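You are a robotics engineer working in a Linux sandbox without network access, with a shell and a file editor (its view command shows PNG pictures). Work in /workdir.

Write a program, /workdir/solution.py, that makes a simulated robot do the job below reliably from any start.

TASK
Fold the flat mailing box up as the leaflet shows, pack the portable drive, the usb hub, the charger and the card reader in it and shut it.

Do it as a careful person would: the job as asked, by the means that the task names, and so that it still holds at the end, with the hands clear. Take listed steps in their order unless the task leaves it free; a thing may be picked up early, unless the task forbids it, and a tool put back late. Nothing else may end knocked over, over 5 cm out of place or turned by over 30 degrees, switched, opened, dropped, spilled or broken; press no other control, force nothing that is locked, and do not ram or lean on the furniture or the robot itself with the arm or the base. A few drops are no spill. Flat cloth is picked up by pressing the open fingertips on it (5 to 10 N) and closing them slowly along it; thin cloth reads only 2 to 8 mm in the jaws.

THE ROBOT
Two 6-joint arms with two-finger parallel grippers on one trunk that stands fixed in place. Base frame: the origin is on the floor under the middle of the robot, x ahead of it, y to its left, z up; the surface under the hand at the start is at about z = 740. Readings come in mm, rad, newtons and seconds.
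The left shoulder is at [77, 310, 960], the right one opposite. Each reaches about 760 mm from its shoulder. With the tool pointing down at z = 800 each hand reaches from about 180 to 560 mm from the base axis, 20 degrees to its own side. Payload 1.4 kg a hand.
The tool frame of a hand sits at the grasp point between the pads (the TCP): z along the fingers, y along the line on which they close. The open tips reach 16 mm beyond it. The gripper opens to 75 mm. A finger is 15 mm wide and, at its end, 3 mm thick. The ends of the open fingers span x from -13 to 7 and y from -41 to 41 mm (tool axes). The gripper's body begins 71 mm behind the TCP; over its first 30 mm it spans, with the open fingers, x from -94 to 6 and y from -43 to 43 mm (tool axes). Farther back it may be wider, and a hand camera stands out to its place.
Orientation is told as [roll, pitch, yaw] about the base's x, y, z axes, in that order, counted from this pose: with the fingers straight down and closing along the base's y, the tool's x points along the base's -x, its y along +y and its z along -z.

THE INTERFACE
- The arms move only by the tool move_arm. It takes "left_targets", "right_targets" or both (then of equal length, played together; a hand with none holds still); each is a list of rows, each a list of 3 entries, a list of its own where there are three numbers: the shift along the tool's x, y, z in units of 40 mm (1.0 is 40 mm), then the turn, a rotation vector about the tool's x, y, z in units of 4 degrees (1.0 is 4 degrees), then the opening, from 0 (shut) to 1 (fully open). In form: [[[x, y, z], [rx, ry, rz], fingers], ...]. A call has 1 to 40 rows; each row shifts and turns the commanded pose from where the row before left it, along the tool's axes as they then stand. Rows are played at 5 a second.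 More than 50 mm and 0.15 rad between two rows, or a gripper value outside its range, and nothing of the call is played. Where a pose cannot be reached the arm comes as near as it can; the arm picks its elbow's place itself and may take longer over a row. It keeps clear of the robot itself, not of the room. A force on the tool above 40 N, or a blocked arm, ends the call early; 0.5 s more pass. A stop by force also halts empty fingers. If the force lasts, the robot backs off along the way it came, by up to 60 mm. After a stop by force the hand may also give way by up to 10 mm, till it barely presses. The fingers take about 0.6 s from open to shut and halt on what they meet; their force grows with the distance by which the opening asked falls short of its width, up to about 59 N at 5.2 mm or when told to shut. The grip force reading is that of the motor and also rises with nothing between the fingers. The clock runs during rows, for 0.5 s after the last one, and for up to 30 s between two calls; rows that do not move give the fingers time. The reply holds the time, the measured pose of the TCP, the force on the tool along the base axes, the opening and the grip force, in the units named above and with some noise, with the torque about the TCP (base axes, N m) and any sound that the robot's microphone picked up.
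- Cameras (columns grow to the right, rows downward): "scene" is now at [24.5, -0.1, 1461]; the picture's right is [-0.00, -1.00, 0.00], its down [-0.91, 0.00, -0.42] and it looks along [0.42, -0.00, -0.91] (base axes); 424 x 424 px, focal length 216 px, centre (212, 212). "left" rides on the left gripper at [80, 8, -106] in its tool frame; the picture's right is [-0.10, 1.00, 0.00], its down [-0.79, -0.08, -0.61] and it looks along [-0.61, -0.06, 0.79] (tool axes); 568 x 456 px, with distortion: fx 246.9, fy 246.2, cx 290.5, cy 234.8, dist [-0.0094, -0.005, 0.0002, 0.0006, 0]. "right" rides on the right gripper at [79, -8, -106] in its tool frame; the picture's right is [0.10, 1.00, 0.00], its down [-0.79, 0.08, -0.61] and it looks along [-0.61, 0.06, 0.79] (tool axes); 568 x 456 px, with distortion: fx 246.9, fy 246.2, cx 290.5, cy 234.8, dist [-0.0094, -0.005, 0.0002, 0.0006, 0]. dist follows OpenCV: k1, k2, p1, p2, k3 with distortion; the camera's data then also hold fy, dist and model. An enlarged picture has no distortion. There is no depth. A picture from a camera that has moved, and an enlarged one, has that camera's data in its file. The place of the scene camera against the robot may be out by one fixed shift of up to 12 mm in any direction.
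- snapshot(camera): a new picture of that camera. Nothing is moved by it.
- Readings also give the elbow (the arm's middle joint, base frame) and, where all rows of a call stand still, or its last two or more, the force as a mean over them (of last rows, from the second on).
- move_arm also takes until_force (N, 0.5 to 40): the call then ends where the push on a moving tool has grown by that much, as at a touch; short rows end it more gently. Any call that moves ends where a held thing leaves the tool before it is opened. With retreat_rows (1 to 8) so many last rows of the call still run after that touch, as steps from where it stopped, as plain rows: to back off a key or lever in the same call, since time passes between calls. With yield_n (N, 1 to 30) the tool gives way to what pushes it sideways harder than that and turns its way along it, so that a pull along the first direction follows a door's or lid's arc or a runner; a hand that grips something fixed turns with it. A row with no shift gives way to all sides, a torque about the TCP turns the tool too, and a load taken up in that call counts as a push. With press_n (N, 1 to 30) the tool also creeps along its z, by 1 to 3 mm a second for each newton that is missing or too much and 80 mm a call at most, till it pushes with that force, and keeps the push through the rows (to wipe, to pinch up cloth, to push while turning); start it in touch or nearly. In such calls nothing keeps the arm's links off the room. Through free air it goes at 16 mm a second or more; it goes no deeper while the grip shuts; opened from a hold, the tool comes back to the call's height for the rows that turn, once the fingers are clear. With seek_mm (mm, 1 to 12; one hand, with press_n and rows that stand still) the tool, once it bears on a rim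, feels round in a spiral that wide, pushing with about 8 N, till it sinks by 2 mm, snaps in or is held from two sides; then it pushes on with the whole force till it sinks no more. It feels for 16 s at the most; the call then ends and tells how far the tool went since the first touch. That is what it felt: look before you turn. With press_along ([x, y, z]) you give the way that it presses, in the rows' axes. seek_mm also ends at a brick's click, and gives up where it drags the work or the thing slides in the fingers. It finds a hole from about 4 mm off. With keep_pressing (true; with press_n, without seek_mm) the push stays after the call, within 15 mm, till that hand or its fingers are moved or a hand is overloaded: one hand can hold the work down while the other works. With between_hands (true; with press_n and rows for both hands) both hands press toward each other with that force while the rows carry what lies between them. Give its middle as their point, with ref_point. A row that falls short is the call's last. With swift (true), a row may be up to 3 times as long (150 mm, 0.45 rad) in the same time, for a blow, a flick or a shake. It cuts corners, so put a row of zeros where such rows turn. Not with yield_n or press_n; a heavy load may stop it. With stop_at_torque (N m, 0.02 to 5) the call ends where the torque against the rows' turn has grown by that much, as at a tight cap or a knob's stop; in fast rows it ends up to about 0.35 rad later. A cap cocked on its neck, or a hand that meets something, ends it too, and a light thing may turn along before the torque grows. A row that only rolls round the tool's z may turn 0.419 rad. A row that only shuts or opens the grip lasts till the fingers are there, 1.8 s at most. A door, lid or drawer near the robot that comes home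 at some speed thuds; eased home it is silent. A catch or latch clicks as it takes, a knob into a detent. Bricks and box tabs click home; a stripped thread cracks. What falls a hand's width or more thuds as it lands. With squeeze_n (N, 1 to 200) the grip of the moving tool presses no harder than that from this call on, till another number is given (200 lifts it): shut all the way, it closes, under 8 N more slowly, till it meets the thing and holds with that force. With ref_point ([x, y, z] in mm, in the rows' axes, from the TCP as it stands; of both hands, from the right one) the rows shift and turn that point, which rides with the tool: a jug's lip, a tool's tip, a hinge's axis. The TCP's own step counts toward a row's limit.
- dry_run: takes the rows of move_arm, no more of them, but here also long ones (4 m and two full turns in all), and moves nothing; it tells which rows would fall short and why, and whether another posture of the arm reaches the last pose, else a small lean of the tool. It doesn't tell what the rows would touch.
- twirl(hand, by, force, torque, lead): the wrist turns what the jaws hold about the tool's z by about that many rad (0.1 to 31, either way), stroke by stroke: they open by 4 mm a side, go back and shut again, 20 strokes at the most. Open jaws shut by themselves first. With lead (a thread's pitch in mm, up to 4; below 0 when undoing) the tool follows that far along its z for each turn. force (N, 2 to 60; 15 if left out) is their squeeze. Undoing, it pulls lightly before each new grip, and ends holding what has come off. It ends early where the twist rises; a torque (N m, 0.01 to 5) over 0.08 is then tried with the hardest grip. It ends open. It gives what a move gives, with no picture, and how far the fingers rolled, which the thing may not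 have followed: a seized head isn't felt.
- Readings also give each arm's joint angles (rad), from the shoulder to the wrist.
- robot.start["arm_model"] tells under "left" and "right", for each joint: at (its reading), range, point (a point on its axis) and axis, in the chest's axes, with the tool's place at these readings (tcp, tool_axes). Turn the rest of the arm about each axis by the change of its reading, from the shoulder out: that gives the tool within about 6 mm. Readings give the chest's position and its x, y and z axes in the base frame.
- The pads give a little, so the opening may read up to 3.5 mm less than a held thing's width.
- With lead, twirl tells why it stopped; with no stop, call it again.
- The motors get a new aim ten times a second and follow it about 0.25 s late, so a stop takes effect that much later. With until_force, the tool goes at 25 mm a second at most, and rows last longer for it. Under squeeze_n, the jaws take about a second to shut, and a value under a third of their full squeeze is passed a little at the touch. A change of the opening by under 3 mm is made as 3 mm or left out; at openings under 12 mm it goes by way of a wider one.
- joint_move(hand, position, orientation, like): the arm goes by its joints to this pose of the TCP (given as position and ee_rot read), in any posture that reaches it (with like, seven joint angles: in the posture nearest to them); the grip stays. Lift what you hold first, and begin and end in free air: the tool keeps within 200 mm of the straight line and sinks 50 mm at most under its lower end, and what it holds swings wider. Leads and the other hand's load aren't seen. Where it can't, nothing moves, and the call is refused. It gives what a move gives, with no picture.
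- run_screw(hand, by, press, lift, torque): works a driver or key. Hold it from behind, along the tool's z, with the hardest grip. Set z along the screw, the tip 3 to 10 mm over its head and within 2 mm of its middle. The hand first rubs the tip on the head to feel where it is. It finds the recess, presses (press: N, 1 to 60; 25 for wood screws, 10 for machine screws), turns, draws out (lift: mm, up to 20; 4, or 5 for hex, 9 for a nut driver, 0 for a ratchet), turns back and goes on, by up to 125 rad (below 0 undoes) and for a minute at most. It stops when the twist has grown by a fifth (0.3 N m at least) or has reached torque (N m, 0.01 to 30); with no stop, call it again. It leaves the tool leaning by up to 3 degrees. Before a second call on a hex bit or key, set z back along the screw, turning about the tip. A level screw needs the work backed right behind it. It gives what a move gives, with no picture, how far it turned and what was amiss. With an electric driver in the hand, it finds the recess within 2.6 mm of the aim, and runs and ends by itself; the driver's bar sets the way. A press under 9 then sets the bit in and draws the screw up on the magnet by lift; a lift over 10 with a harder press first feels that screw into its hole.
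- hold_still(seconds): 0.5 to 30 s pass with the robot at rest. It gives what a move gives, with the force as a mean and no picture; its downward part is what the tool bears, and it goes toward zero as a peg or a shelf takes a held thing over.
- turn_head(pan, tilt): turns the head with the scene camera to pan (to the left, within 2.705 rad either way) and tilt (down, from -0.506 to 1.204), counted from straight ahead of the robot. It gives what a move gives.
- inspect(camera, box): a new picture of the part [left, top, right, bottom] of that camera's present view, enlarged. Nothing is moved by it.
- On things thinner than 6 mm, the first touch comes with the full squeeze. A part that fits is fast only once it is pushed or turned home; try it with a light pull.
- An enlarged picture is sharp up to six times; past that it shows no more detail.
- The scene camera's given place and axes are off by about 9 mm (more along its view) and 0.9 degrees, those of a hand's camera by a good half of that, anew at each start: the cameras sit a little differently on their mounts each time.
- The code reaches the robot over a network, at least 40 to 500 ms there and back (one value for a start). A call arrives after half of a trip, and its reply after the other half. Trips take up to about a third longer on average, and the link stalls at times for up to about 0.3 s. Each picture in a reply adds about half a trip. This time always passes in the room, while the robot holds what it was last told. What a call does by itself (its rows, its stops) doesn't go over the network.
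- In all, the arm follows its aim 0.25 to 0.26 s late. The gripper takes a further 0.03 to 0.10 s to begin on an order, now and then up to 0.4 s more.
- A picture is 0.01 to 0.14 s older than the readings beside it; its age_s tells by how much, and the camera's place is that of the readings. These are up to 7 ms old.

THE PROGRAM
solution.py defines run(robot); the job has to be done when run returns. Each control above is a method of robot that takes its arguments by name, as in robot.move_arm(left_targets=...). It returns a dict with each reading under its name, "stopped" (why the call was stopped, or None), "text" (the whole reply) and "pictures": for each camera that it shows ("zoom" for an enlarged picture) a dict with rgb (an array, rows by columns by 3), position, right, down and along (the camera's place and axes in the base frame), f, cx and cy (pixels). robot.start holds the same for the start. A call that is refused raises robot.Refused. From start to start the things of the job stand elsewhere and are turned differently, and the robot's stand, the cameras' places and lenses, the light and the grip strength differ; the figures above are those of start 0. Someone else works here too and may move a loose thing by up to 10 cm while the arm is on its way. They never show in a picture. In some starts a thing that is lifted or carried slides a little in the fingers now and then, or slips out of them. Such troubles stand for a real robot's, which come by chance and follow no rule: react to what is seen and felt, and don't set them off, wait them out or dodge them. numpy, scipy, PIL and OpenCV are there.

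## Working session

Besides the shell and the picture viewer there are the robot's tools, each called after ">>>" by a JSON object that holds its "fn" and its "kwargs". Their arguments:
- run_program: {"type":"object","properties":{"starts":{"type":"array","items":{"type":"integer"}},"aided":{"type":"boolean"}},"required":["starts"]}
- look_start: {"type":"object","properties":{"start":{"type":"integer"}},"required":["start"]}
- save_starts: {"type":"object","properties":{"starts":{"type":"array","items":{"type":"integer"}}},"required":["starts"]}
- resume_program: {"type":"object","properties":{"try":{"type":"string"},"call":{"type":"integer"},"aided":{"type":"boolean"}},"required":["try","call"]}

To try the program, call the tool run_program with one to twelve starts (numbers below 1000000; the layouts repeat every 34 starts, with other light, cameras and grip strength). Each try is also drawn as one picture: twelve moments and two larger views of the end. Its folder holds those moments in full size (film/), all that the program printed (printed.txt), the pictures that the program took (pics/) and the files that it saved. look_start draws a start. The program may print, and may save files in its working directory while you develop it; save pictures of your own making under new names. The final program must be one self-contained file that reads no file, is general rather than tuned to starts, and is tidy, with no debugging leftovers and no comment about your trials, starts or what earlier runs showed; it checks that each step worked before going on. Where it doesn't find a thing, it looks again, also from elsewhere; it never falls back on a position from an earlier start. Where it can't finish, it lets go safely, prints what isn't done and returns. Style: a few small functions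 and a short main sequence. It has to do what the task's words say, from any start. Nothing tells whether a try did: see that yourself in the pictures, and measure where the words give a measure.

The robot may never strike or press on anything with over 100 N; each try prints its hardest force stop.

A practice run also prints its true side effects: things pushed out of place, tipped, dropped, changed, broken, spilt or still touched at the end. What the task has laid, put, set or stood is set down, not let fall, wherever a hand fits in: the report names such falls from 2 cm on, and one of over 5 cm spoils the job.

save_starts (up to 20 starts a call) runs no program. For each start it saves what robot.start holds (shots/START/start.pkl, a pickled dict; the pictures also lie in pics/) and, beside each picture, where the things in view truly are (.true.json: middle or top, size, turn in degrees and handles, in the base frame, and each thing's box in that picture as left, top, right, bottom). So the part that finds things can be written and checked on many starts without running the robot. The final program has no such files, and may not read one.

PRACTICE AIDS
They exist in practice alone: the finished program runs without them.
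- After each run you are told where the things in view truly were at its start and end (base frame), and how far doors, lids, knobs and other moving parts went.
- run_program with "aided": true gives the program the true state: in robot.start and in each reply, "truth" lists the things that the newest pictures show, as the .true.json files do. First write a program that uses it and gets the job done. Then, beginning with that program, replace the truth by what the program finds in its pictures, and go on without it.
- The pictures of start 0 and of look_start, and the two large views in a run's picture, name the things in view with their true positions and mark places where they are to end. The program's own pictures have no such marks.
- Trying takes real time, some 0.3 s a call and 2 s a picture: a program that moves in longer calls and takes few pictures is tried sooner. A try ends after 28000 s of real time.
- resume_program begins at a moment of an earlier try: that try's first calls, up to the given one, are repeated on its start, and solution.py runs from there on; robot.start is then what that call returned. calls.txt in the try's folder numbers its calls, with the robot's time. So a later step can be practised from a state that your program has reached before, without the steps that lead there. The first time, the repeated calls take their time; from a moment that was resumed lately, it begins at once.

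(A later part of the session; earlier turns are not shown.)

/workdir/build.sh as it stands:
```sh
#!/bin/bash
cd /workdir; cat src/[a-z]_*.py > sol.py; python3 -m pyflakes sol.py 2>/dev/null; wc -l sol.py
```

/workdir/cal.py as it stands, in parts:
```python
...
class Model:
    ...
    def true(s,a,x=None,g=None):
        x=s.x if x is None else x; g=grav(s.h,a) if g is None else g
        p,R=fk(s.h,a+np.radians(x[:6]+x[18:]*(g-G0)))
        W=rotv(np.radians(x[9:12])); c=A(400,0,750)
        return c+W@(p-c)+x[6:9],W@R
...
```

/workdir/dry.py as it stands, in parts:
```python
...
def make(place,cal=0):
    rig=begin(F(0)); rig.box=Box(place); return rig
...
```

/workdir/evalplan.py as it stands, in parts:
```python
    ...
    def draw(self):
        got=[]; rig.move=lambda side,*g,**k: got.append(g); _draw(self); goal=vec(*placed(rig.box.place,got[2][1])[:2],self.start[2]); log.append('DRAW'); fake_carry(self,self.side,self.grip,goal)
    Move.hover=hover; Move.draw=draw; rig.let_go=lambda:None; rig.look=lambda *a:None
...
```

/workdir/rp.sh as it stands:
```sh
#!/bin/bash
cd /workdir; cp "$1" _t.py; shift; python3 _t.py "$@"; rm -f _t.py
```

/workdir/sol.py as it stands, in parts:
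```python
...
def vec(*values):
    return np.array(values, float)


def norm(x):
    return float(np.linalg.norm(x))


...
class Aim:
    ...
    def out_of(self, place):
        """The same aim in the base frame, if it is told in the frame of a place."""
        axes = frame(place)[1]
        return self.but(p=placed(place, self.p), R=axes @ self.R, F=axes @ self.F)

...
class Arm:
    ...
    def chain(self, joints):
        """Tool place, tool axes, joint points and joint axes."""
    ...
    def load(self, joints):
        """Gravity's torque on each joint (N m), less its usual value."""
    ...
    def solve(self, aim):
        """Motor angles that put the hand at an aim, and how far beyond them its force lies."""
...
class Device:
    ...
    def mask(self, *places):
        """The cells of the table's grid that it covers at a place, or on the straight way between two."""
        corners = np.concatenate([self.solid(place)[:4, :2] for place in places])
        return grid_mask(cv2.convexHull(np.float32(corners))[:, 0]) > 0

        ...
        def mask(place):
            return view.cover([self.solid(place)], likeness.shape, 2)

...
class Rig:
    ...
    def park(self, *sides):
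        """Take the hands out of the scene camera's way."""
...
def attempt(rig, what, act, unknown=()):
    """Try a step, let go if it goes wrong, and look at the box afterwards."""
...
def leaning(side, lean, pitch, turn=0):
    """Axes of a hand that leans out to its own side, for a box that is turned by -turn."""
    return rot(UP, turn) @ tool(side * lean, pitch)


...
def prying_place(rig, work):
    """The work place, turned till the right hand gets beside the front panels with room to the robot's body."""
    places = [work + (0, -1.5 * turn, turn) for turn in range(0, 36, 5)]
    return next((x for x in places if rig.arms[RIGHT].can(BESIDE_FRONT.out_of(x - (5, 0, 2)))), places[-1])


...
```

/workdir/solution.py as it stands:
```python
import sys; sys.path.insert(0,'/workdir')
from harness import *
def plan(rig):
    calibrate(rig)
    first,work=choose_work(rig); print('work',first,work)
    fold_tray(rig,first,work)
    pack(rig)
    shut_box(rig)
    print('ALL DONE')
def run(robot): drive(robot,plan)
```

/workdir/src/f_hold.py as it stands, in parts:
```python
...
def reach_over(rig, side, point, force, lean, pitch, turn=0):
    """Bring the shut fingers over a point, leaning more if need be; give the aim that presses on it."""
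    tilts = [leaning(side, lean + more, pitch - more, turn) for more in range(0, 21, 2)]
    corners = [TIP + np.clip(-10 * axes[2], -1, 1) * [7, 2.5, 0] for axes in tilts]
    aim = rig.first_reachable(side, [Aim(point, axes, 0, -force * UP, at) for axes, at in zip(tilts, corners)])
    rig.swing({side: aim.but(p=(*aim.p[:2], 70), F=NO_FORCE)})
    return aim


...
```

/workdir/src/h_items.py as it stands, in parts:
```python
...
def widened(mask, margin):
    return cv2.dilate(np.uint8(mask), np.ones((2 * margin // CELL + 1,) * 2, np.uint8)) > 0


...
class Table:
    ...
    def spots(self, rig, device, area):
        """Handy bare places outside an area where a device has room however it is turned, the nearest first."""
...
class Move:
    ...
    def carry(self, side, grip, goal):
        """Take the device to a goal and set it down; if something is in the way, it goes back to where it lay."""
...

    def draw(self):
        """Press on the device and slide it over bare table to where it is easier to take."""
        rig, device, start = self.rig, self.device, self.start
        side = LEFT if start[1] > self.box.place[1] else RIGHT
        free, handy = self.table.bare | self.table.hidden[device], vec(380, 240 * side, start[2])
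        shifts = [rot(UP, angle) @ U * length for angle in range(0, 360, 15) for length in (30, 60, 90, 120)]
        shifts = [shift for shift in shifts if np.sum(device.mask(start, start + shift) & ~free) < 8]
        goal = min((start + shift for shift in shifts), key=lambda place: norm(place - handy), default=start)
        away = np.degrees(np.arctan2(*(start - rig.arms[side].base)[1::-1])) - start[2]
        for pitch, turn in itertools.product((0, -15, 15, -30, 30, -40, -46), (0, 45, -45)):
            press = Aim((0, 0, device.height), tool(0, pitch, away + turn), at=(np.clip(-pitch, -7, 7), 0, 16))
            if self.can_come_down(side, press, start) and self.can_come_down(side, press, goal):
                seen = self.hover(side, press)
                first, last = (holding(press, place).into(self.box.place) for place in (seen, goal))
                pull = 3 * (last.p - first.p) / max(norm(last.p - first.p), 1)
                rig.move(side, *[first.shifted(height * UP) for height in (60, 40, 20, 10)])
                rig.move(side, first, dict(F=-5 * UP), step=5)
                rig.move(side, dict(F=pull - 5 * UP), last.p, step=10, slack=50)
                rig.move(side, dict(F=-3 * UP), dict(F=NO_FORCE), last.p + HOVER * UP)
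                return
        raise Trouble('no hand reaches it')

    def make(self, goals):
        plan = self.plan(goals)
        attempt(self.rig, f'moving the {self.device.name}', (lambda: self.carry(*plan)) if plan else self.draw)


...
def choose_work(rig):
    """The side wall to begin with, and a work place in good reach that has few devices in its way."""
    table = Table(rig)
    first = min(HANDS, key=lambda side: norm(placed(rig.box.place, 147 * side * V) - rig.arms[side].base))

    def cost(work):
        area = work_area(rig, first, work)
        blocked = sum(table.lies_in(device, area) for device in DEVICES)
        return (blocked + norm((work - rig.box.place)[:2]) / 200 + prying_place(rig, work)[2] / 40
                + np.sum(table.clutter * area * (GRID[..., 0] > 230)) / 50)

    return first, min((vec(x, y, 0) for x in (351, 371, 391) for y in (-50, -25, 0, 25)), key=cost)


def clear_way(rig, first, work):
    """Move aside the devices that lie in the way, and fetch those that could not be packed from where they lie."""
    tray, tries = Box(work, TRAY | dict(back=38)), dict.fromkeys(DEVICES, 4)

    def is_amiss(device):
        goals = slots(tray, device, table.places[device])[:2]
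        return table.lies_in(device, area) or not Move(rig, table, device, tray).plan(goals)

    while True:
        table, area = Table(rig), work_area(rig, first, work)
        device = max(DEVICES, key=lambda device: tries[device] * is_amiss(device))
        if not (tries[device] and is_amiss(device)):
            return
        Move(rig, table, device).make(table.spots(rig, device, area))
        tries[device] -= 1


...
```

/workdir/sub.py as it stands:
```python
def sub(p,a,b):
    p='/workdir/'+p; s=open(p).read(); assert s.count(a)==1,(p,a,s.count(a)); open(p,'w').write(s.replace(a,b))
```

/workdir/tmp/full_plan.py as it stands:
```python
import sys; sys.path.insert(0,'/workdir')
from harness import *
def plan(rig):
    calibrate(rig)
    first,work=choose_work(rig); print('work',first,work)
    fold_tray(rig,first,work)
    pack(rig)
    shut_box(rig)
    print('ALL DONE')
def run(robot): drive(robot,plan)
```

```bash
cd /workdir && cat > tmp/t.py <<'EOF'
from dry import *
VERBOSE[0]=0
for place in ((351,-50,0),(351,-50,5),(339,-50,5),(363,-12,5)):
    rig=make(vec(*place)); rig.park(); arm=rig.arms[LEFT]; print(place)
    for lean,pitch,turn in ((24,5,0),(24,0,0),(24,10,0),(24,15,0),(30,0,0),(30,10,0),(24,5,-10),(24,5,10),(24,5,-20)):
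        axes=leaning(LEFT,lean,pitch,turn); a=Aim((-67,73,RIM+4),axes,0,-28*UP,TIP + np.clip(-10 * axes[2], -1, 1) * [7, 2.5, 0])
        s=''
        for aim in (a,a.but(p=a.p+60*UP,F=NO_FORCE)):
            j,g,room=arm.solve(aim.out_of(rig.box.place)); p,ax=arm.chain(j+g)[:2]; cam=p+ax@vec(82,0,-108)
            s+=f' room{room:.2f} can{int(arm.can(aim.out_of(rig.box.place)))} cam{cam} j{np.round((j+g)*100).astype(int)}'
        print('  ',lean,pitch,turn,s)
EOF
./rp.sh tmp/t.py
```

```text
(351, -50, 0)
   24 5 0  room0.94 can0 cam[187.2 105.7 861.4] j[-64  60 212  46 -14  61] room0.89 can1 cam[207.6  74.1 971.1] j[-64  35 196  64 -39  66]
   24 0 0  room0.87 can0 cam[175.9 108.6 859.1] j[-65  55 219  41 -10  65] room0.98 can1 cam[202.   71.2 964.6] j[-65  30 202  56 -33  70]
   24 10 0  room1.00 can1 cam[203.9 103.1 860.6] j[-62  66 202  51 -18  56] room0.79 can1 cam[217.9  76.7 977. ] j[-62  42 187  74 -44  61]
   24 15 0  room0.89 can1 cam[222.3 100.9 857.5] j[-60  74 192  56 -21  51] room0.69 can1 cam[230.1  78.8 981.8] j[-60  50 178  85 -49  55]
   30 0 0  room0.79 can0 cam[172.  121.8 854. ] j[-61  54 226  32 -16  62] room0.95 can1 cam[202.   82.8 958.9] j[-61  27 210  45 -42  68]
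   30 10 0  room0.96 can1 cam[200.7 117.8 855.7] j[-58  65 209  43 -23  52] room0.89 can1 cam[217.9  89.6 970.7] j[-58  40 195  65 -53  58]
   24 5 -10  room1.00 can1 cam[204.7 114.3 860.4] j[-64  66 201  52 -17  43] room0.79 can1 cam[217.6  86.6 971.1] j[-64  42 185  75 -41  48]
   24 5 10  room0.84 can0 cam[172.1  96.  861. ] j[-64  54 222  41 -11  80] room0.99 can1 cam[199.9  60.  971.1] j[-64  29 205  55 -35  84]
   24 5 -20  room0.88 can1 cam[224.3 120.9 858.1] j[-66  72 190  58 -19  25] room0.68 can1 cam[229.6  97.1 971.1] j[-66  49 175  86 -43  30]
(351, -50, 5)
   24 5 0  room0.88 can0 cam[173.   96.1 861.1] j[-67  57 218  43 -12  73] room0.95 can1 cam[197.3  61.1 971.1] j[-67  31 201  58 -36  78]
   24 0 0  room0.81 can0 cam[162.3  99.  858.2] j[-68  52 224  38  -8  77] room0.98 can1 cam[192.   57.7 964.6] j[-68  26 207  51 -30  82]
   24 10 0  room0.96 can1 cam[189.1  93.8 861. ] j[-64  63 209  47 -16  68] room0.87 can1 cam[207.4  64.6 977. ] j[-64  38 194  67 -43  73]
   24 15 0  room0.98 can1 cam[207.   92.1 858.6] j[-62  70 199  52 -20  62] room0.77 can1 cam[219.4  67.8 981.8] j[-62  45 185  77 -49  67]
   30 0 0  room0.73 can0 cam[156.5 112.5 853.3] j[-64  50 233  28 -13  74] room0.89 can1 cam[191.   69.3 958.9] j[-64  23 216  38 -38  80]
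   30 10 0  room0.88 can0 cam[184.  108.3 856.4] j[-61  61 217  38 -21  65] room0.98 can1 cam[206.2  77.5 970.7] j[-61  35 203  56 -51  70]
   24 5 -10  room0.98 can1 cam[189.2 105.1 861. ] j[-67  62 207  48 -15  55] room0.85 can1 cam[206.2  74.4 971.1] j[-67  38 192  68 -40  59]
   24 5 10  room0.78 can0 cam[159.4  86.4 859.6] j[-67  51 227  38  -9  92] room0.95 can1 cam[190.8  46.4 971.1] j[-67  25 211  49 -32  96]
   24 5 -20  room0.95 can1 cam[207.7 112.6 859.5] j[-67  68 196  54 -18  37] room0.75 can1 cam[217.3  86.  971.1] j[-67  45 181  79 -42  41]
(339, -50, 5)
   24 5 0  room0.83 can0 cam[161.2  97.  862.5] j[-69  54 222  41 -12  76] room0.97 can1 cam[185.3  61.1 971.1] j[-69  28 206  56 -36  80]
   24 0 0  room0.77 can0 cam[150.6 100.1 859.5] j[-71  49 229  37  -7  79] room0.94 can1 cam[180.   57.7 964.6] j[-71  23 211  49 -29  84]
   24 10 0  room0.91 can0 cam[177.2  94.4 862.6] j[-66  59 214  45 -16  71] room0.89 can1 cam[195.4  64.6 977. ] j[-66  35 199  65 -42  75]
   24 15 0  room1.01 can1 cam[195.   92.5 860.5] j[-64  66 205  49 -19  65] room0.80 can1 cam[207.4  67.8 981.8] j[-64  42 191  74 -48  69]
   30 0 0  room0.68 can0 cam[144.8 113.7 854.6] j[-67  47 237  27 -13  77] room0.85 can1 cam[179.   69.3 958.9] j[-67  20 221  36 -37  83]
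   30 10 0  room0.83 can0 cam[172.  108.9 858.1] j[-63  58 222  36 -21  67] room0.98 can1 cam[194.2  77.5 970.7] j[-63  31 207  53 -51  73]
   24 5 -10  room0.93 can0 cam[177.3 105.8 862.6] j[-69  59 212  46 -15  57] room0.88 can1 cam[194.2  74.4 971.1] j[-69  35 196  66 -39  61]
   24 5 10  room0.74 can0 cam[147.7  87.5 860.9] j[-70  48 232  36  -8  94] room0.91 can1 cam[178.8  46.4 971.1] j[-70  22 215  47 -31  99]
   24 5 -20  room0.98 can1 cam[195.7 113.1 861.3] j[-69  65 202  52 -18  39] room0.77 can1 cam[205.3  86.  971.1] j[-69  42 186  76 -42  43]
(363, -12, 5)
   24 5 0  room0.84 can0 cam[187.2 128.2 865.7] j[-55  53 221  42 -14  61] room0.92 can1 cam[209.3  99.1 971.1] j[-55  28 205  62 -39  66]
   24 0 0  room0.77 can0 cam[175.8 130.1 863.3] j[-57  48 228  37 -10  65] room0.94 can1 cam[204.   95.7 964.6] j[-57  23 211  53 -33  70]
   24 10 0  room0.93 can1 cam[204.2 127.  865. ] j[-53  60 212  47 -18  56] room0.82 can1 cam[219.4 102.6 977. ] j[-53  35 197  71 -44  60]
   24 15 0  room0.93 can1 cam[222.8 126.4 861.9] j[-51  67 202  52 -21  50] room0.72 can1 cam[231.4 105.8 981.8] j[-51  43 188  82 -49  55]
   30 0 0  room0.70 can0 cam[170.9 142.8 858.1] j[-52  47 235  28 -16  62] room0.86 can1 cam[203.  107.3 958.9] j[-52  20 219  43 -42  68]
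   30 10 0  room0.87 can1 cam[199.9 141.3 860. ] j[-49  58 219  39 -23  52] room0.91 can1 cam[218.2 115.5 970.7] j[-49  33 205  62 -53  57]
   24 5 -10  room0.95 can1 cam[203.9 138.3 864.7] j[-56  59 211  47 -17  43] room0.82 can1 cam[218.2 112.4 971.1] j[-56  35 196  72 -41  47]
   24 5 10  room0.74 can0 cam[173.  117.2 865.2] j[-55  48 231  37 -11  80] room0.91 can1 cam[202.8  84.4 971.1] j[-55  22 214  53 -35  84]
   24 5 -20  room0.92 can1 cam[222.8 146.6 862.5] j[-57  65 200  53 -19  25] room0.71 can1 cam[229.3 124.  971.1] j[-57  42 186  82 -43  30]
```

```bash
cd /workdir && cat > tmp/ed.py <<'EOF'
from sub import sub
sub('src/f_hold.py','''    """Bring the shut fingers over a point, leaning more if need be; give the aim that presses on it."""
    tilts = [leaning(side, lean + more, pitch - more, turn) for more in range(0, 21, 2)]
''','''    """Bring the shut fingers over a point, tilted otherwise if need be; give the aim that presses on it."""
    tilts = [leaning(side, *tilt, turn) for more in range(0, 21, 2)
             for tilt in ((lean + more, pitch - more), (lean, pitch + more))]
''')
EOF
./rp.sh tmp/ed.py && ./build.sh && time python3 dry.py 351,-50,0 339,-62,5 339,-62,-5 339,37,5 339,37,-5 | grep -v "^[0-9]"; time python3 evalplan.py 2>&1 | tail -30
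```

```text
1736 sol.py
-- [351. -50.   0.]
-- [339. -62.   5.]
-- [339. -62.  -5.]
-- [339.  37.   5.]
-- [339.  37.  -5.]
1 left [391.  25.] ||; driL p0 off0 t-82; hubL p0 off0 t81; chaR p0 off0 t98; reaR p10 off0 t-36   3s
2 right [391. -50.] DRAW; hubL p30 s-74 ->510,173 t0; chaR p20 ->528,-334 t0; ||; driL p0 off0 t48; hubL p10 b0.7 off0 t-87; chaR p10 off0 t-24; reaR p0 off0 t19   4s
3 left [391.   0.] ||; driL p0 off0 t86; hubL p20 b0.1 off0 t33; chaR p0 off0 t45; reaR p20 off0 t87   2s
4 right [371. -50.] hubL p30 ->372,242 t0; ||; driL p0 off0 t44; hubL p10 b0.8 off0 t-48; chaR p0 off0 t69; reaR p0 off0 t146   3s
7 right [391. -50.] driL p0 ->348,194 t0; DRAW; hubL p40 s85 ->521,136 t0; DRAW; hubL p15 s86 ->492,128 t0; DRAW; hubL p0 s88 ->405,105 t0; DRAW; hubL p0 s-85 ->413,134 t0; ||; driL p0 off0 t54; hubL p10 b0.2 off0 t-66; chaR p0 off0 t0; reaR p0 off0 t123 STILL ['usb hub'] 10s
9 right [391.   0.] ||; driL p0 b1.1 off0 t8; hubL p20 off0 t-15; chaR p0 off0 t24; reaR p0 off0 t18   4s
10 right [351. -50.] driL p0 ->264,158 t0; DRAW; hubL p0 s-31 ->215,90 t0; hubL p0 b0.1 ->240,266 t0; ||; driL p0 off0 t68; hubL p10 b0.2 off0 t-90; chaR p10 off0 t120; reaR p0 off0 t28   6s
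12 left [391.   0.] hubL p0 ->408,206 t0; DRAW; reaR p30 s88 ->494,-211 t0; ||; driL p0 b1.0 off0 t-74; hubL p0 off0 t-10; chaR p0 off0 t112; reaR p0 off0 t-7   8s
14 right [371. -50.] DRAW; hubL p46 s-65 ->571,170 t0; DRAW; reaR p46 s20 ->605,-273 t0; reaR p20 ->528,-286 t0; ||; driL p0 off0 t38; hubL p20 b0.3 off0 t82; chaR p0 off0 t16; reaR p0 off0 t64   8s
15 right [351.   0.] ||; driL p0 off0 t14; hubL p0 off0 t-11; chaR p0 off0 t126; reaR p0 off0 t-4   3s
17 left [391.  25.] chaR p0 ->360,-202 t0; ||; driL p0 off0 t-3; hubL p30 off0 t-8; chaR p0 off0 t0; reaR p10 off0 t111   3s
18 left [391.  25.] reaR p0 ->516,-190 t0; ||; driL p0 off0 t-14; hubL p10 off0 t-22; chaR p0 off0 t-29; reaR p0 off0 t16   4s
real	0m33.353s
user	0m33.168s
sys	0m0.344s

real	1m0.163s
user	0m59.873s
sys	0m0.344s
```

```bash
cd /workdir && cp tmp/full_plan.py solution.py && python3 evalplan.py 7 2 10 14
```

```text
7 right [391. -50.] driL p0 ->348,194 t0; DRAW; hubL p40 s85 ->521,136 t0; DRAW; hubL p15 s86 ->492,128 t0; DRAW; hubL p0 s88 ->405,105 t0; DRAW; hubL p0 s-85 ->413,134 t0; ||; driL p0 off0 t54; hubL p10 b0.2 off0 t-66; chaR p0 off0 t0; reaR p0 off0 t123 STILL ['usb hub'] 11s
2 right [391. -50.] DRAW; hubL p30 s-74 ->510,173 t0; chaR p20 ->528,-334 t0; ||; driL p0 off0 t48; hubL p10 b0.7 off0 t-87; chaR p10 off0 t-24; reaR p0 off0 t19   7s
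10 right [351. -50.] driL p0 ->264,158 t0; DRAW; hubL p0 s-31 ->215,90 t0; hubL p0 b0.1 ->240,266 t0; ||; driL p0 off0 t68; hubL p10 b0.2 off0 t-90; chaR p10 off0 t120; reaR p0 off0 t28   7s
14 right [371. -50.] DRAW; hubL p46 s-65 ->571,170 t0; DRAW; reaR p46 s20 ->605,-273 t0; reaR p20 ->528,-286 t0; ||; driL p0 off0 t38; hubL p20 b0.3 off0 t82; chaR p0 off0 t16; reaR p0 off0 t64   6s
```

View /workdir/tmp/a.png

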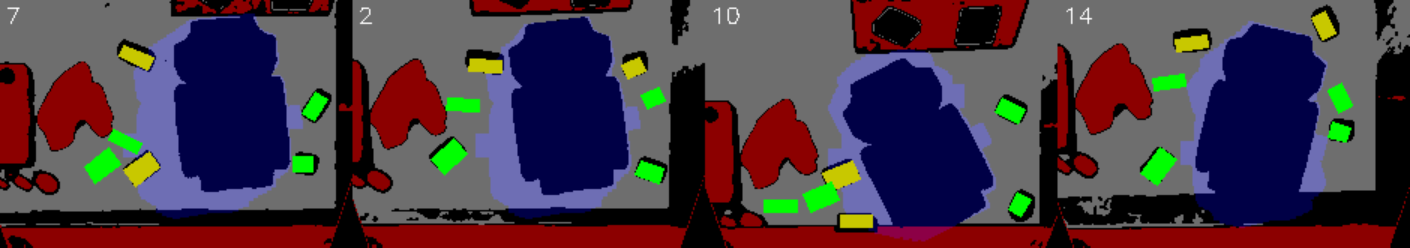

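```bash
cd /workdir && (python3 dry.py 371,-75,0 371,-87,5 371,-87,-5 391,-87,5 391,-87,-5 | grep -v "^[0-9]" | uniq) & cd /workdir && python3 dry.py 351,-75,0 371,-100,0 391,-100,0 371,-125,0 371,50,0 | grep -v "^[0-9]" | uniq; wait
```

```text
-- [371. -75.   0.]
-- [371. -87.   5.]
-- [371. -87.  -5.]
-- [391. -87.   5.]
-- [391. -87.  -5.]
folding the ears in: a hand cannot reach
GIVEUP folding the ears in
-- [351. -75.   0.]
-- [ 371. -100.    0.]
-- [ 391. -100.    0.]
-- [ 371. -125.    0.]
-- [371.  50.   0.]
```

```bash
cd /workdir && cat > tmp/ed.py <<'EOF'
from sub import sub
sub('src/h_items.py','''    return first, min((vec(x, y, 0) for x in (351, 371, 391) for y in (-50, -25, 0, 25)), key=cost)
''','''    in_reach = [vec(x, y, 0) for x in (351, 371, 391) for y in range(-100, 26, 25) if x - y <= 451]
    return first, min(in_reach, key=cost)
''')
sub('src/h_items.py','prying_place(rig, work)[2] / 40','prying_place(rig, work)[2] / 100')
EOF
./rp.sh tmp/ed.py && ./build.sh && (python3 dry.py 351,-100,0 339,-112,5 363,-112,-5 383,-87,-5 | grep -v "^[0-9]" | uniq) & cd /workdir; sleep 2; python3 evalplan.py; wait
```

```text
1737 sol.py
-- [ 351. -100.    0.]
-- [ 339. -112.    5.]
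-- [ 363. -112.   -5.]
-- [383. -87.  -5.]
1 left [391.  25.] ||; driL p0 off0 t-82; hubL p0 off0 t81; chaR p0 off0 t98; reaR p10 off0 t-36   5s
2 right [391. -50.] DRAW; hubL p30 s-74 ->510,173 t0; chaR p20 ->528,-334 t0; ||; driL p0 off0 t48; hubL p10 b0.7 off0 t-87; chaR p10 off0 t-24; reaR p0 off0 t19   8s
3 left [371.   0.] ||; driL p0 off0 t86; hubL p20 b0.1 off0 t33; chaR p0 off0 t45; reaR p20 off0 t87   5s
4 right [371. -50.] hubL p30 ->372,242 t0; ||; driL p0 off0 t44; hubL p10 b0.8 off0 t-48; chaR p0 off0 t69; reaR p0 off0 t146   6s
7 right [351. -75.] driL p0 ->348,170 t0; DRAW; hubL p40 s85 ->521,136 t0; DRAW; hubL p15 s86 ->492,128 t0; DRAW; hubL p0 s88 ->405,105 t0; DRAW; hubL p0 s-85 ->405,135 t0; ||; driL p0 off0 t54; hubL p10 b0.2 off0 t-66; chaR p0 off0 t0; reaR p0 off0 t123 STILL ['usb hub'] 12s
9 right [391.   0.] ||; driL p0 b1.1 off0 t8; hubL p20 off0 t-15; chaR p0 off0 t24; reaR p0 off0 t18   3s
10 right [ 351. -100.] driL p0 ->288,134 t0; DRAW; hubL p0 s-31 ->215,122 t0; ||; driL p0 off0 t68; hubL p10 a-12 b1.8 off0 t90; chaR p0 a12 off0 t-60; reaR p0 off0 t28   4s
12 left [371.   0.] hubL p0 ->408,206 t0; DRAW; reaR p30 s88 ->494,-211 t0; ||; driL p0 b1.0 off0 t-74; hubL p0 off0 t-10; chaR p0 off0 t112; reaR p10 off0 t-7   4s
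14 right [371. -50.] DRAW; hubL p46 s-65 ->571,170 t0; DRAW; reaR p46 s20 ->605,-273 t0; reaR p20 ->528,-286 t0; ||; driL p0 off0 t38; hubL p20 b0.3 off0 t82; chaR p0 off0 t16; reaR p0 off0 t64   4s
15 right [351.   0.] ||; driL p0 off0 t14; hubL p0 off0 t-11; chaR p0 off0 t126; reaR p0 off0 t-4   3s
17 left [391.  25.] chaR p0 ->360,-202 t0; ||; driL p0 off0 t-3; hubL p30 off0 t-8; chaR p0 off0 t0; reaR p10 off0 t111   4s
18 left [391.  25.] reaR p0 ->516,-190 t0; ||; driL p0 off0 t-14; hubL p10 off0 t-22; chaR p0 off0 t-29; reaR p0 off0 t16   4s
```

View /workdir/tmp/a.png

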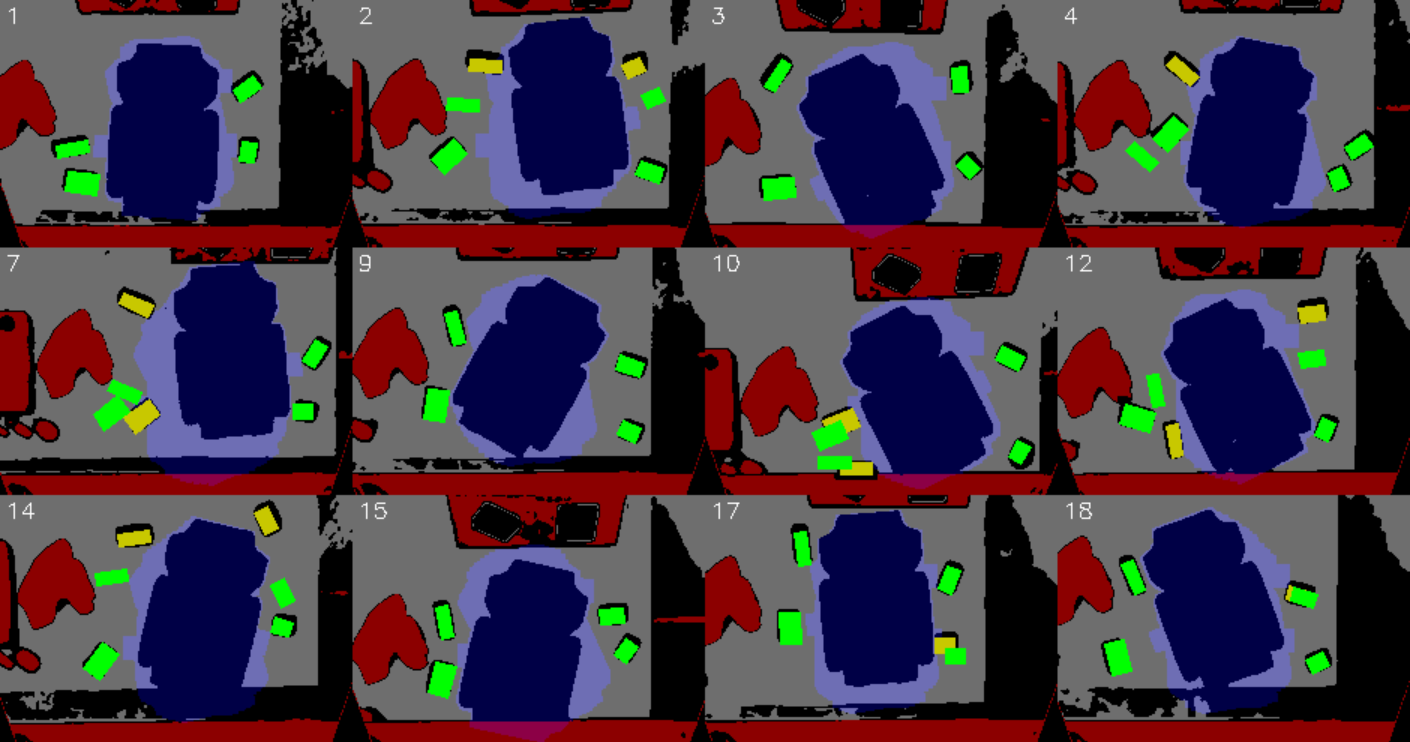

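```bash
cd /workdir && cat > tmp/ed.py <<'EOF'
from sub import sub
sub('src/h_items.py','''    def draw(self):
        """Press on the device and slide it over bare table to where it is easier to take."""
''','''    def draw(self, area):
        """Press on the device and slide it over bare table, out of an area and to where it is easier to take."""
''')
sub('src/h_items.py','''        shifts = [shift for shift in shifts if np.sum(device.mask(start, start + shift) & ~free) < 8]
        goal = min((start + shift for shift in shifts), key=lambda place: norm(place - handy), default=start)
''','''        goals = [start + shift for shift in shifts if np.sum(device.mask(start, start + shift) & ~free) < 8]
        goal = min(goals, key=lambda place: norm(place - handy) + 3 * np.sum(device.mask(place) & area), default=start)
''')
sub('src/h_items.py','''    def make(self, goals):
        plan = self.plan(goals)
        attempt(self.rig, f'moving the {self.device.name}', (lambda: self.carry(*plan)) if plan else self.draw)
''','''    def make(self, goals, area=False):
        plan = self.plan(goals)
        attempt(self.rig, f'moving the {self.device.name}', lambda: self.carry(*plan) if plan else self.draw(area))
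''')
sub('src/h_items.py','.make(table.spots(rig, device, area))','.make(table.spots(rig, device, area), widened(area, 8))')
sub('evalplan.py','def draw(self):','def draw(self,area):')
sub('evalplan.py','_draw(self);','_draw(self,area);')
EOF
./rp.sh tmp/ed.py && ./build.sh && python3 evalplan.py 7 2 10 12 14
```

```text
1737 sol.py
7 right [351. -75.] driL p0 ->348,170 t0; DRAW; hubL p40 s85 ->559,150 t0; DRAW; hubL p30 s83 b0.3 ->574,176 t0; DRAW; hubL p30 s80 b0.6 ->548,161 t0; ||; driL p0 off0 t54; hubL p20 a-12 b1.3 off0 t-66; chaR p0 off0 t0; reaR p0 off0 t123   10s
2 right [391. -50.] DRAW; hubL p30 s-74 ->510,173 t0; chaR p20 ->528,-334 t0; ||; driL p0 off0 t48; hubL p10 b0.7 off0 t-87; chaR p10 off0 t-24; reaR p0 off0 t19   7s
10 right [ 351. -100.] driL p0 ->288,134 t0; DRAW; hubL p0 s-31 ->215,122 t0; ||; driL p0 off0 t68; hubL p10 a-12 b1.8 off0 t90; chaR p0 a12 off0 t-60; reaR p0 off0 t28   6s
12 left [371.   0.] hubL p0 ->408,206 t0; DRAW; reaR p30 s88 ->494,-211 t0; ||; driL p0 b1.0 off0 t-74; hubL p0 off0 t-10; chaR p0 off0 t112; reaR p10 off0 t-7   4s
14 right [371. -50.] DRAW; hubL p46 s-65 ->590,195 t0; DRAW; reaR p46 s20 ->617,-302 t0; ||; driL p0 off0 t38; hubL p30 a12 b4.1 off0 t82; chaR p0 off0 t16; reaR p20 off0 t64   3s
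```

```bash
cd /workdir && python3 - <<'EOF'
import json
for n in (14,7):
  for t in json.load(open(f'shots/{n}/pics/000_scene.true.json'))['things']:
    if 'mailing box ' not in t['name']: print(n,{k:v for k,v in t.items() if k not in('box',)})
EOF
```

```text
14 {'name': 'flat mailing box', 'centre': [426.0, -61.0, 741.0], 'size': [203.0, 143.0, 3.0], 'yaw': -104.0, 'tilt': 0, 'foot_top_z': [740.0, 743.0]}
14 {'name': 'portable drive', 'centre': [348.0, 201.0, 748.0], 'size': [54.0, 84.0, 17.0], 'yaw': -127.0, 'tilt': 0, 'foot_top_z': [740.0, 757.0]}
14 {'name': 'usb hub', 'centre': [674.0, 106.0, 749.0], 'size': [32.0, 86.0, 18.0], 'yaw': -175.0, 'tilt': 0, 'foot_top_z': [740.0, 758.0]}
14 {'name': 'charger', 'centre': [433.0, -282.0, 750.0], 'size': [40.0, 52.0, 20.0], 'yaw': -6.0, 'tilt': 0, 'foot_top_z': [740.0, 760.0]}
14 {'name': 'card reader', 'centre': [714.0, -245.0, 748.0], 'size': [40.0, 66.0, 16.0], 'yaw': 114.0, 'tilt': 0, 'foot_top_z': [740.0, 756.0]}
7 {'name': 'flat mailing box', 'centre': [451.0, -150.0, 741.0], 'size': [203.0, 143.0, 3.0], 'yaw': -85.0, 'tilt': 0, 'foot_top_z': [740.0, 743.0]}
7 {'name': 'portable drive', 'centre': [338.0, 90.0, 748.0], 'size': [54.0, 84.0, 17.0], 'yaw': 36.0, 'tilt': 0, 'foot_top_z': [740.0, 757.0]}
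7 {'name': 'usb hub', 'centre': [635.0, 104.0, 749.0], 'size': [32.0, 86.0, 18.0], 'yaw': 156.0, 'tilt': 0, 'foot_top_z': [740.0, 758.0]}
7 {'name': 'charger', 'centre': [346.0, -340.0, 750.0], 'size': [40.0, 52.0, 20.0], 'yaw': 169.0, 'tilt': 0, 'foot_top_z': [740.0, 760.0]}
7 {'name': 'card reader', 'centre': [501.0, -372.0, 748.0], 'size': [40.0, 66.0, 16.0], 'yaw': -123.0, 'tilt': 0, 'foot_top_z': [740.0, 756.0]}
```

View /workdir/shots/14/pics/000_scene.png

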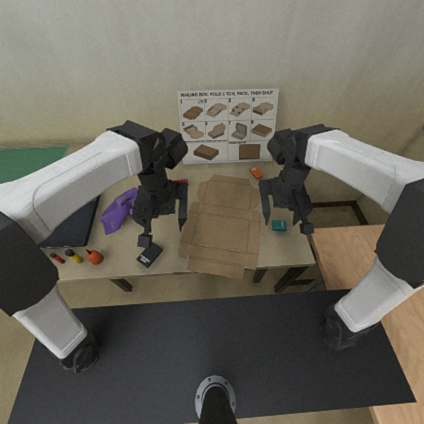

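```bash
cd /workdir && cp tmp/full_plan.py solution.py && cat solution.py
```

```text
import sys; sys.path.insert(0,'/workdir')
from harness import *
def plan(rig):
    calibrate(rig)
    first,work=choose_work(rig); print('work',first,work)
    fold_tray(rig,first,work)
    pack(rig)
    shut_box(rig)
    print('ALL DONE')
def run(robot): drive(robot,plan)
```

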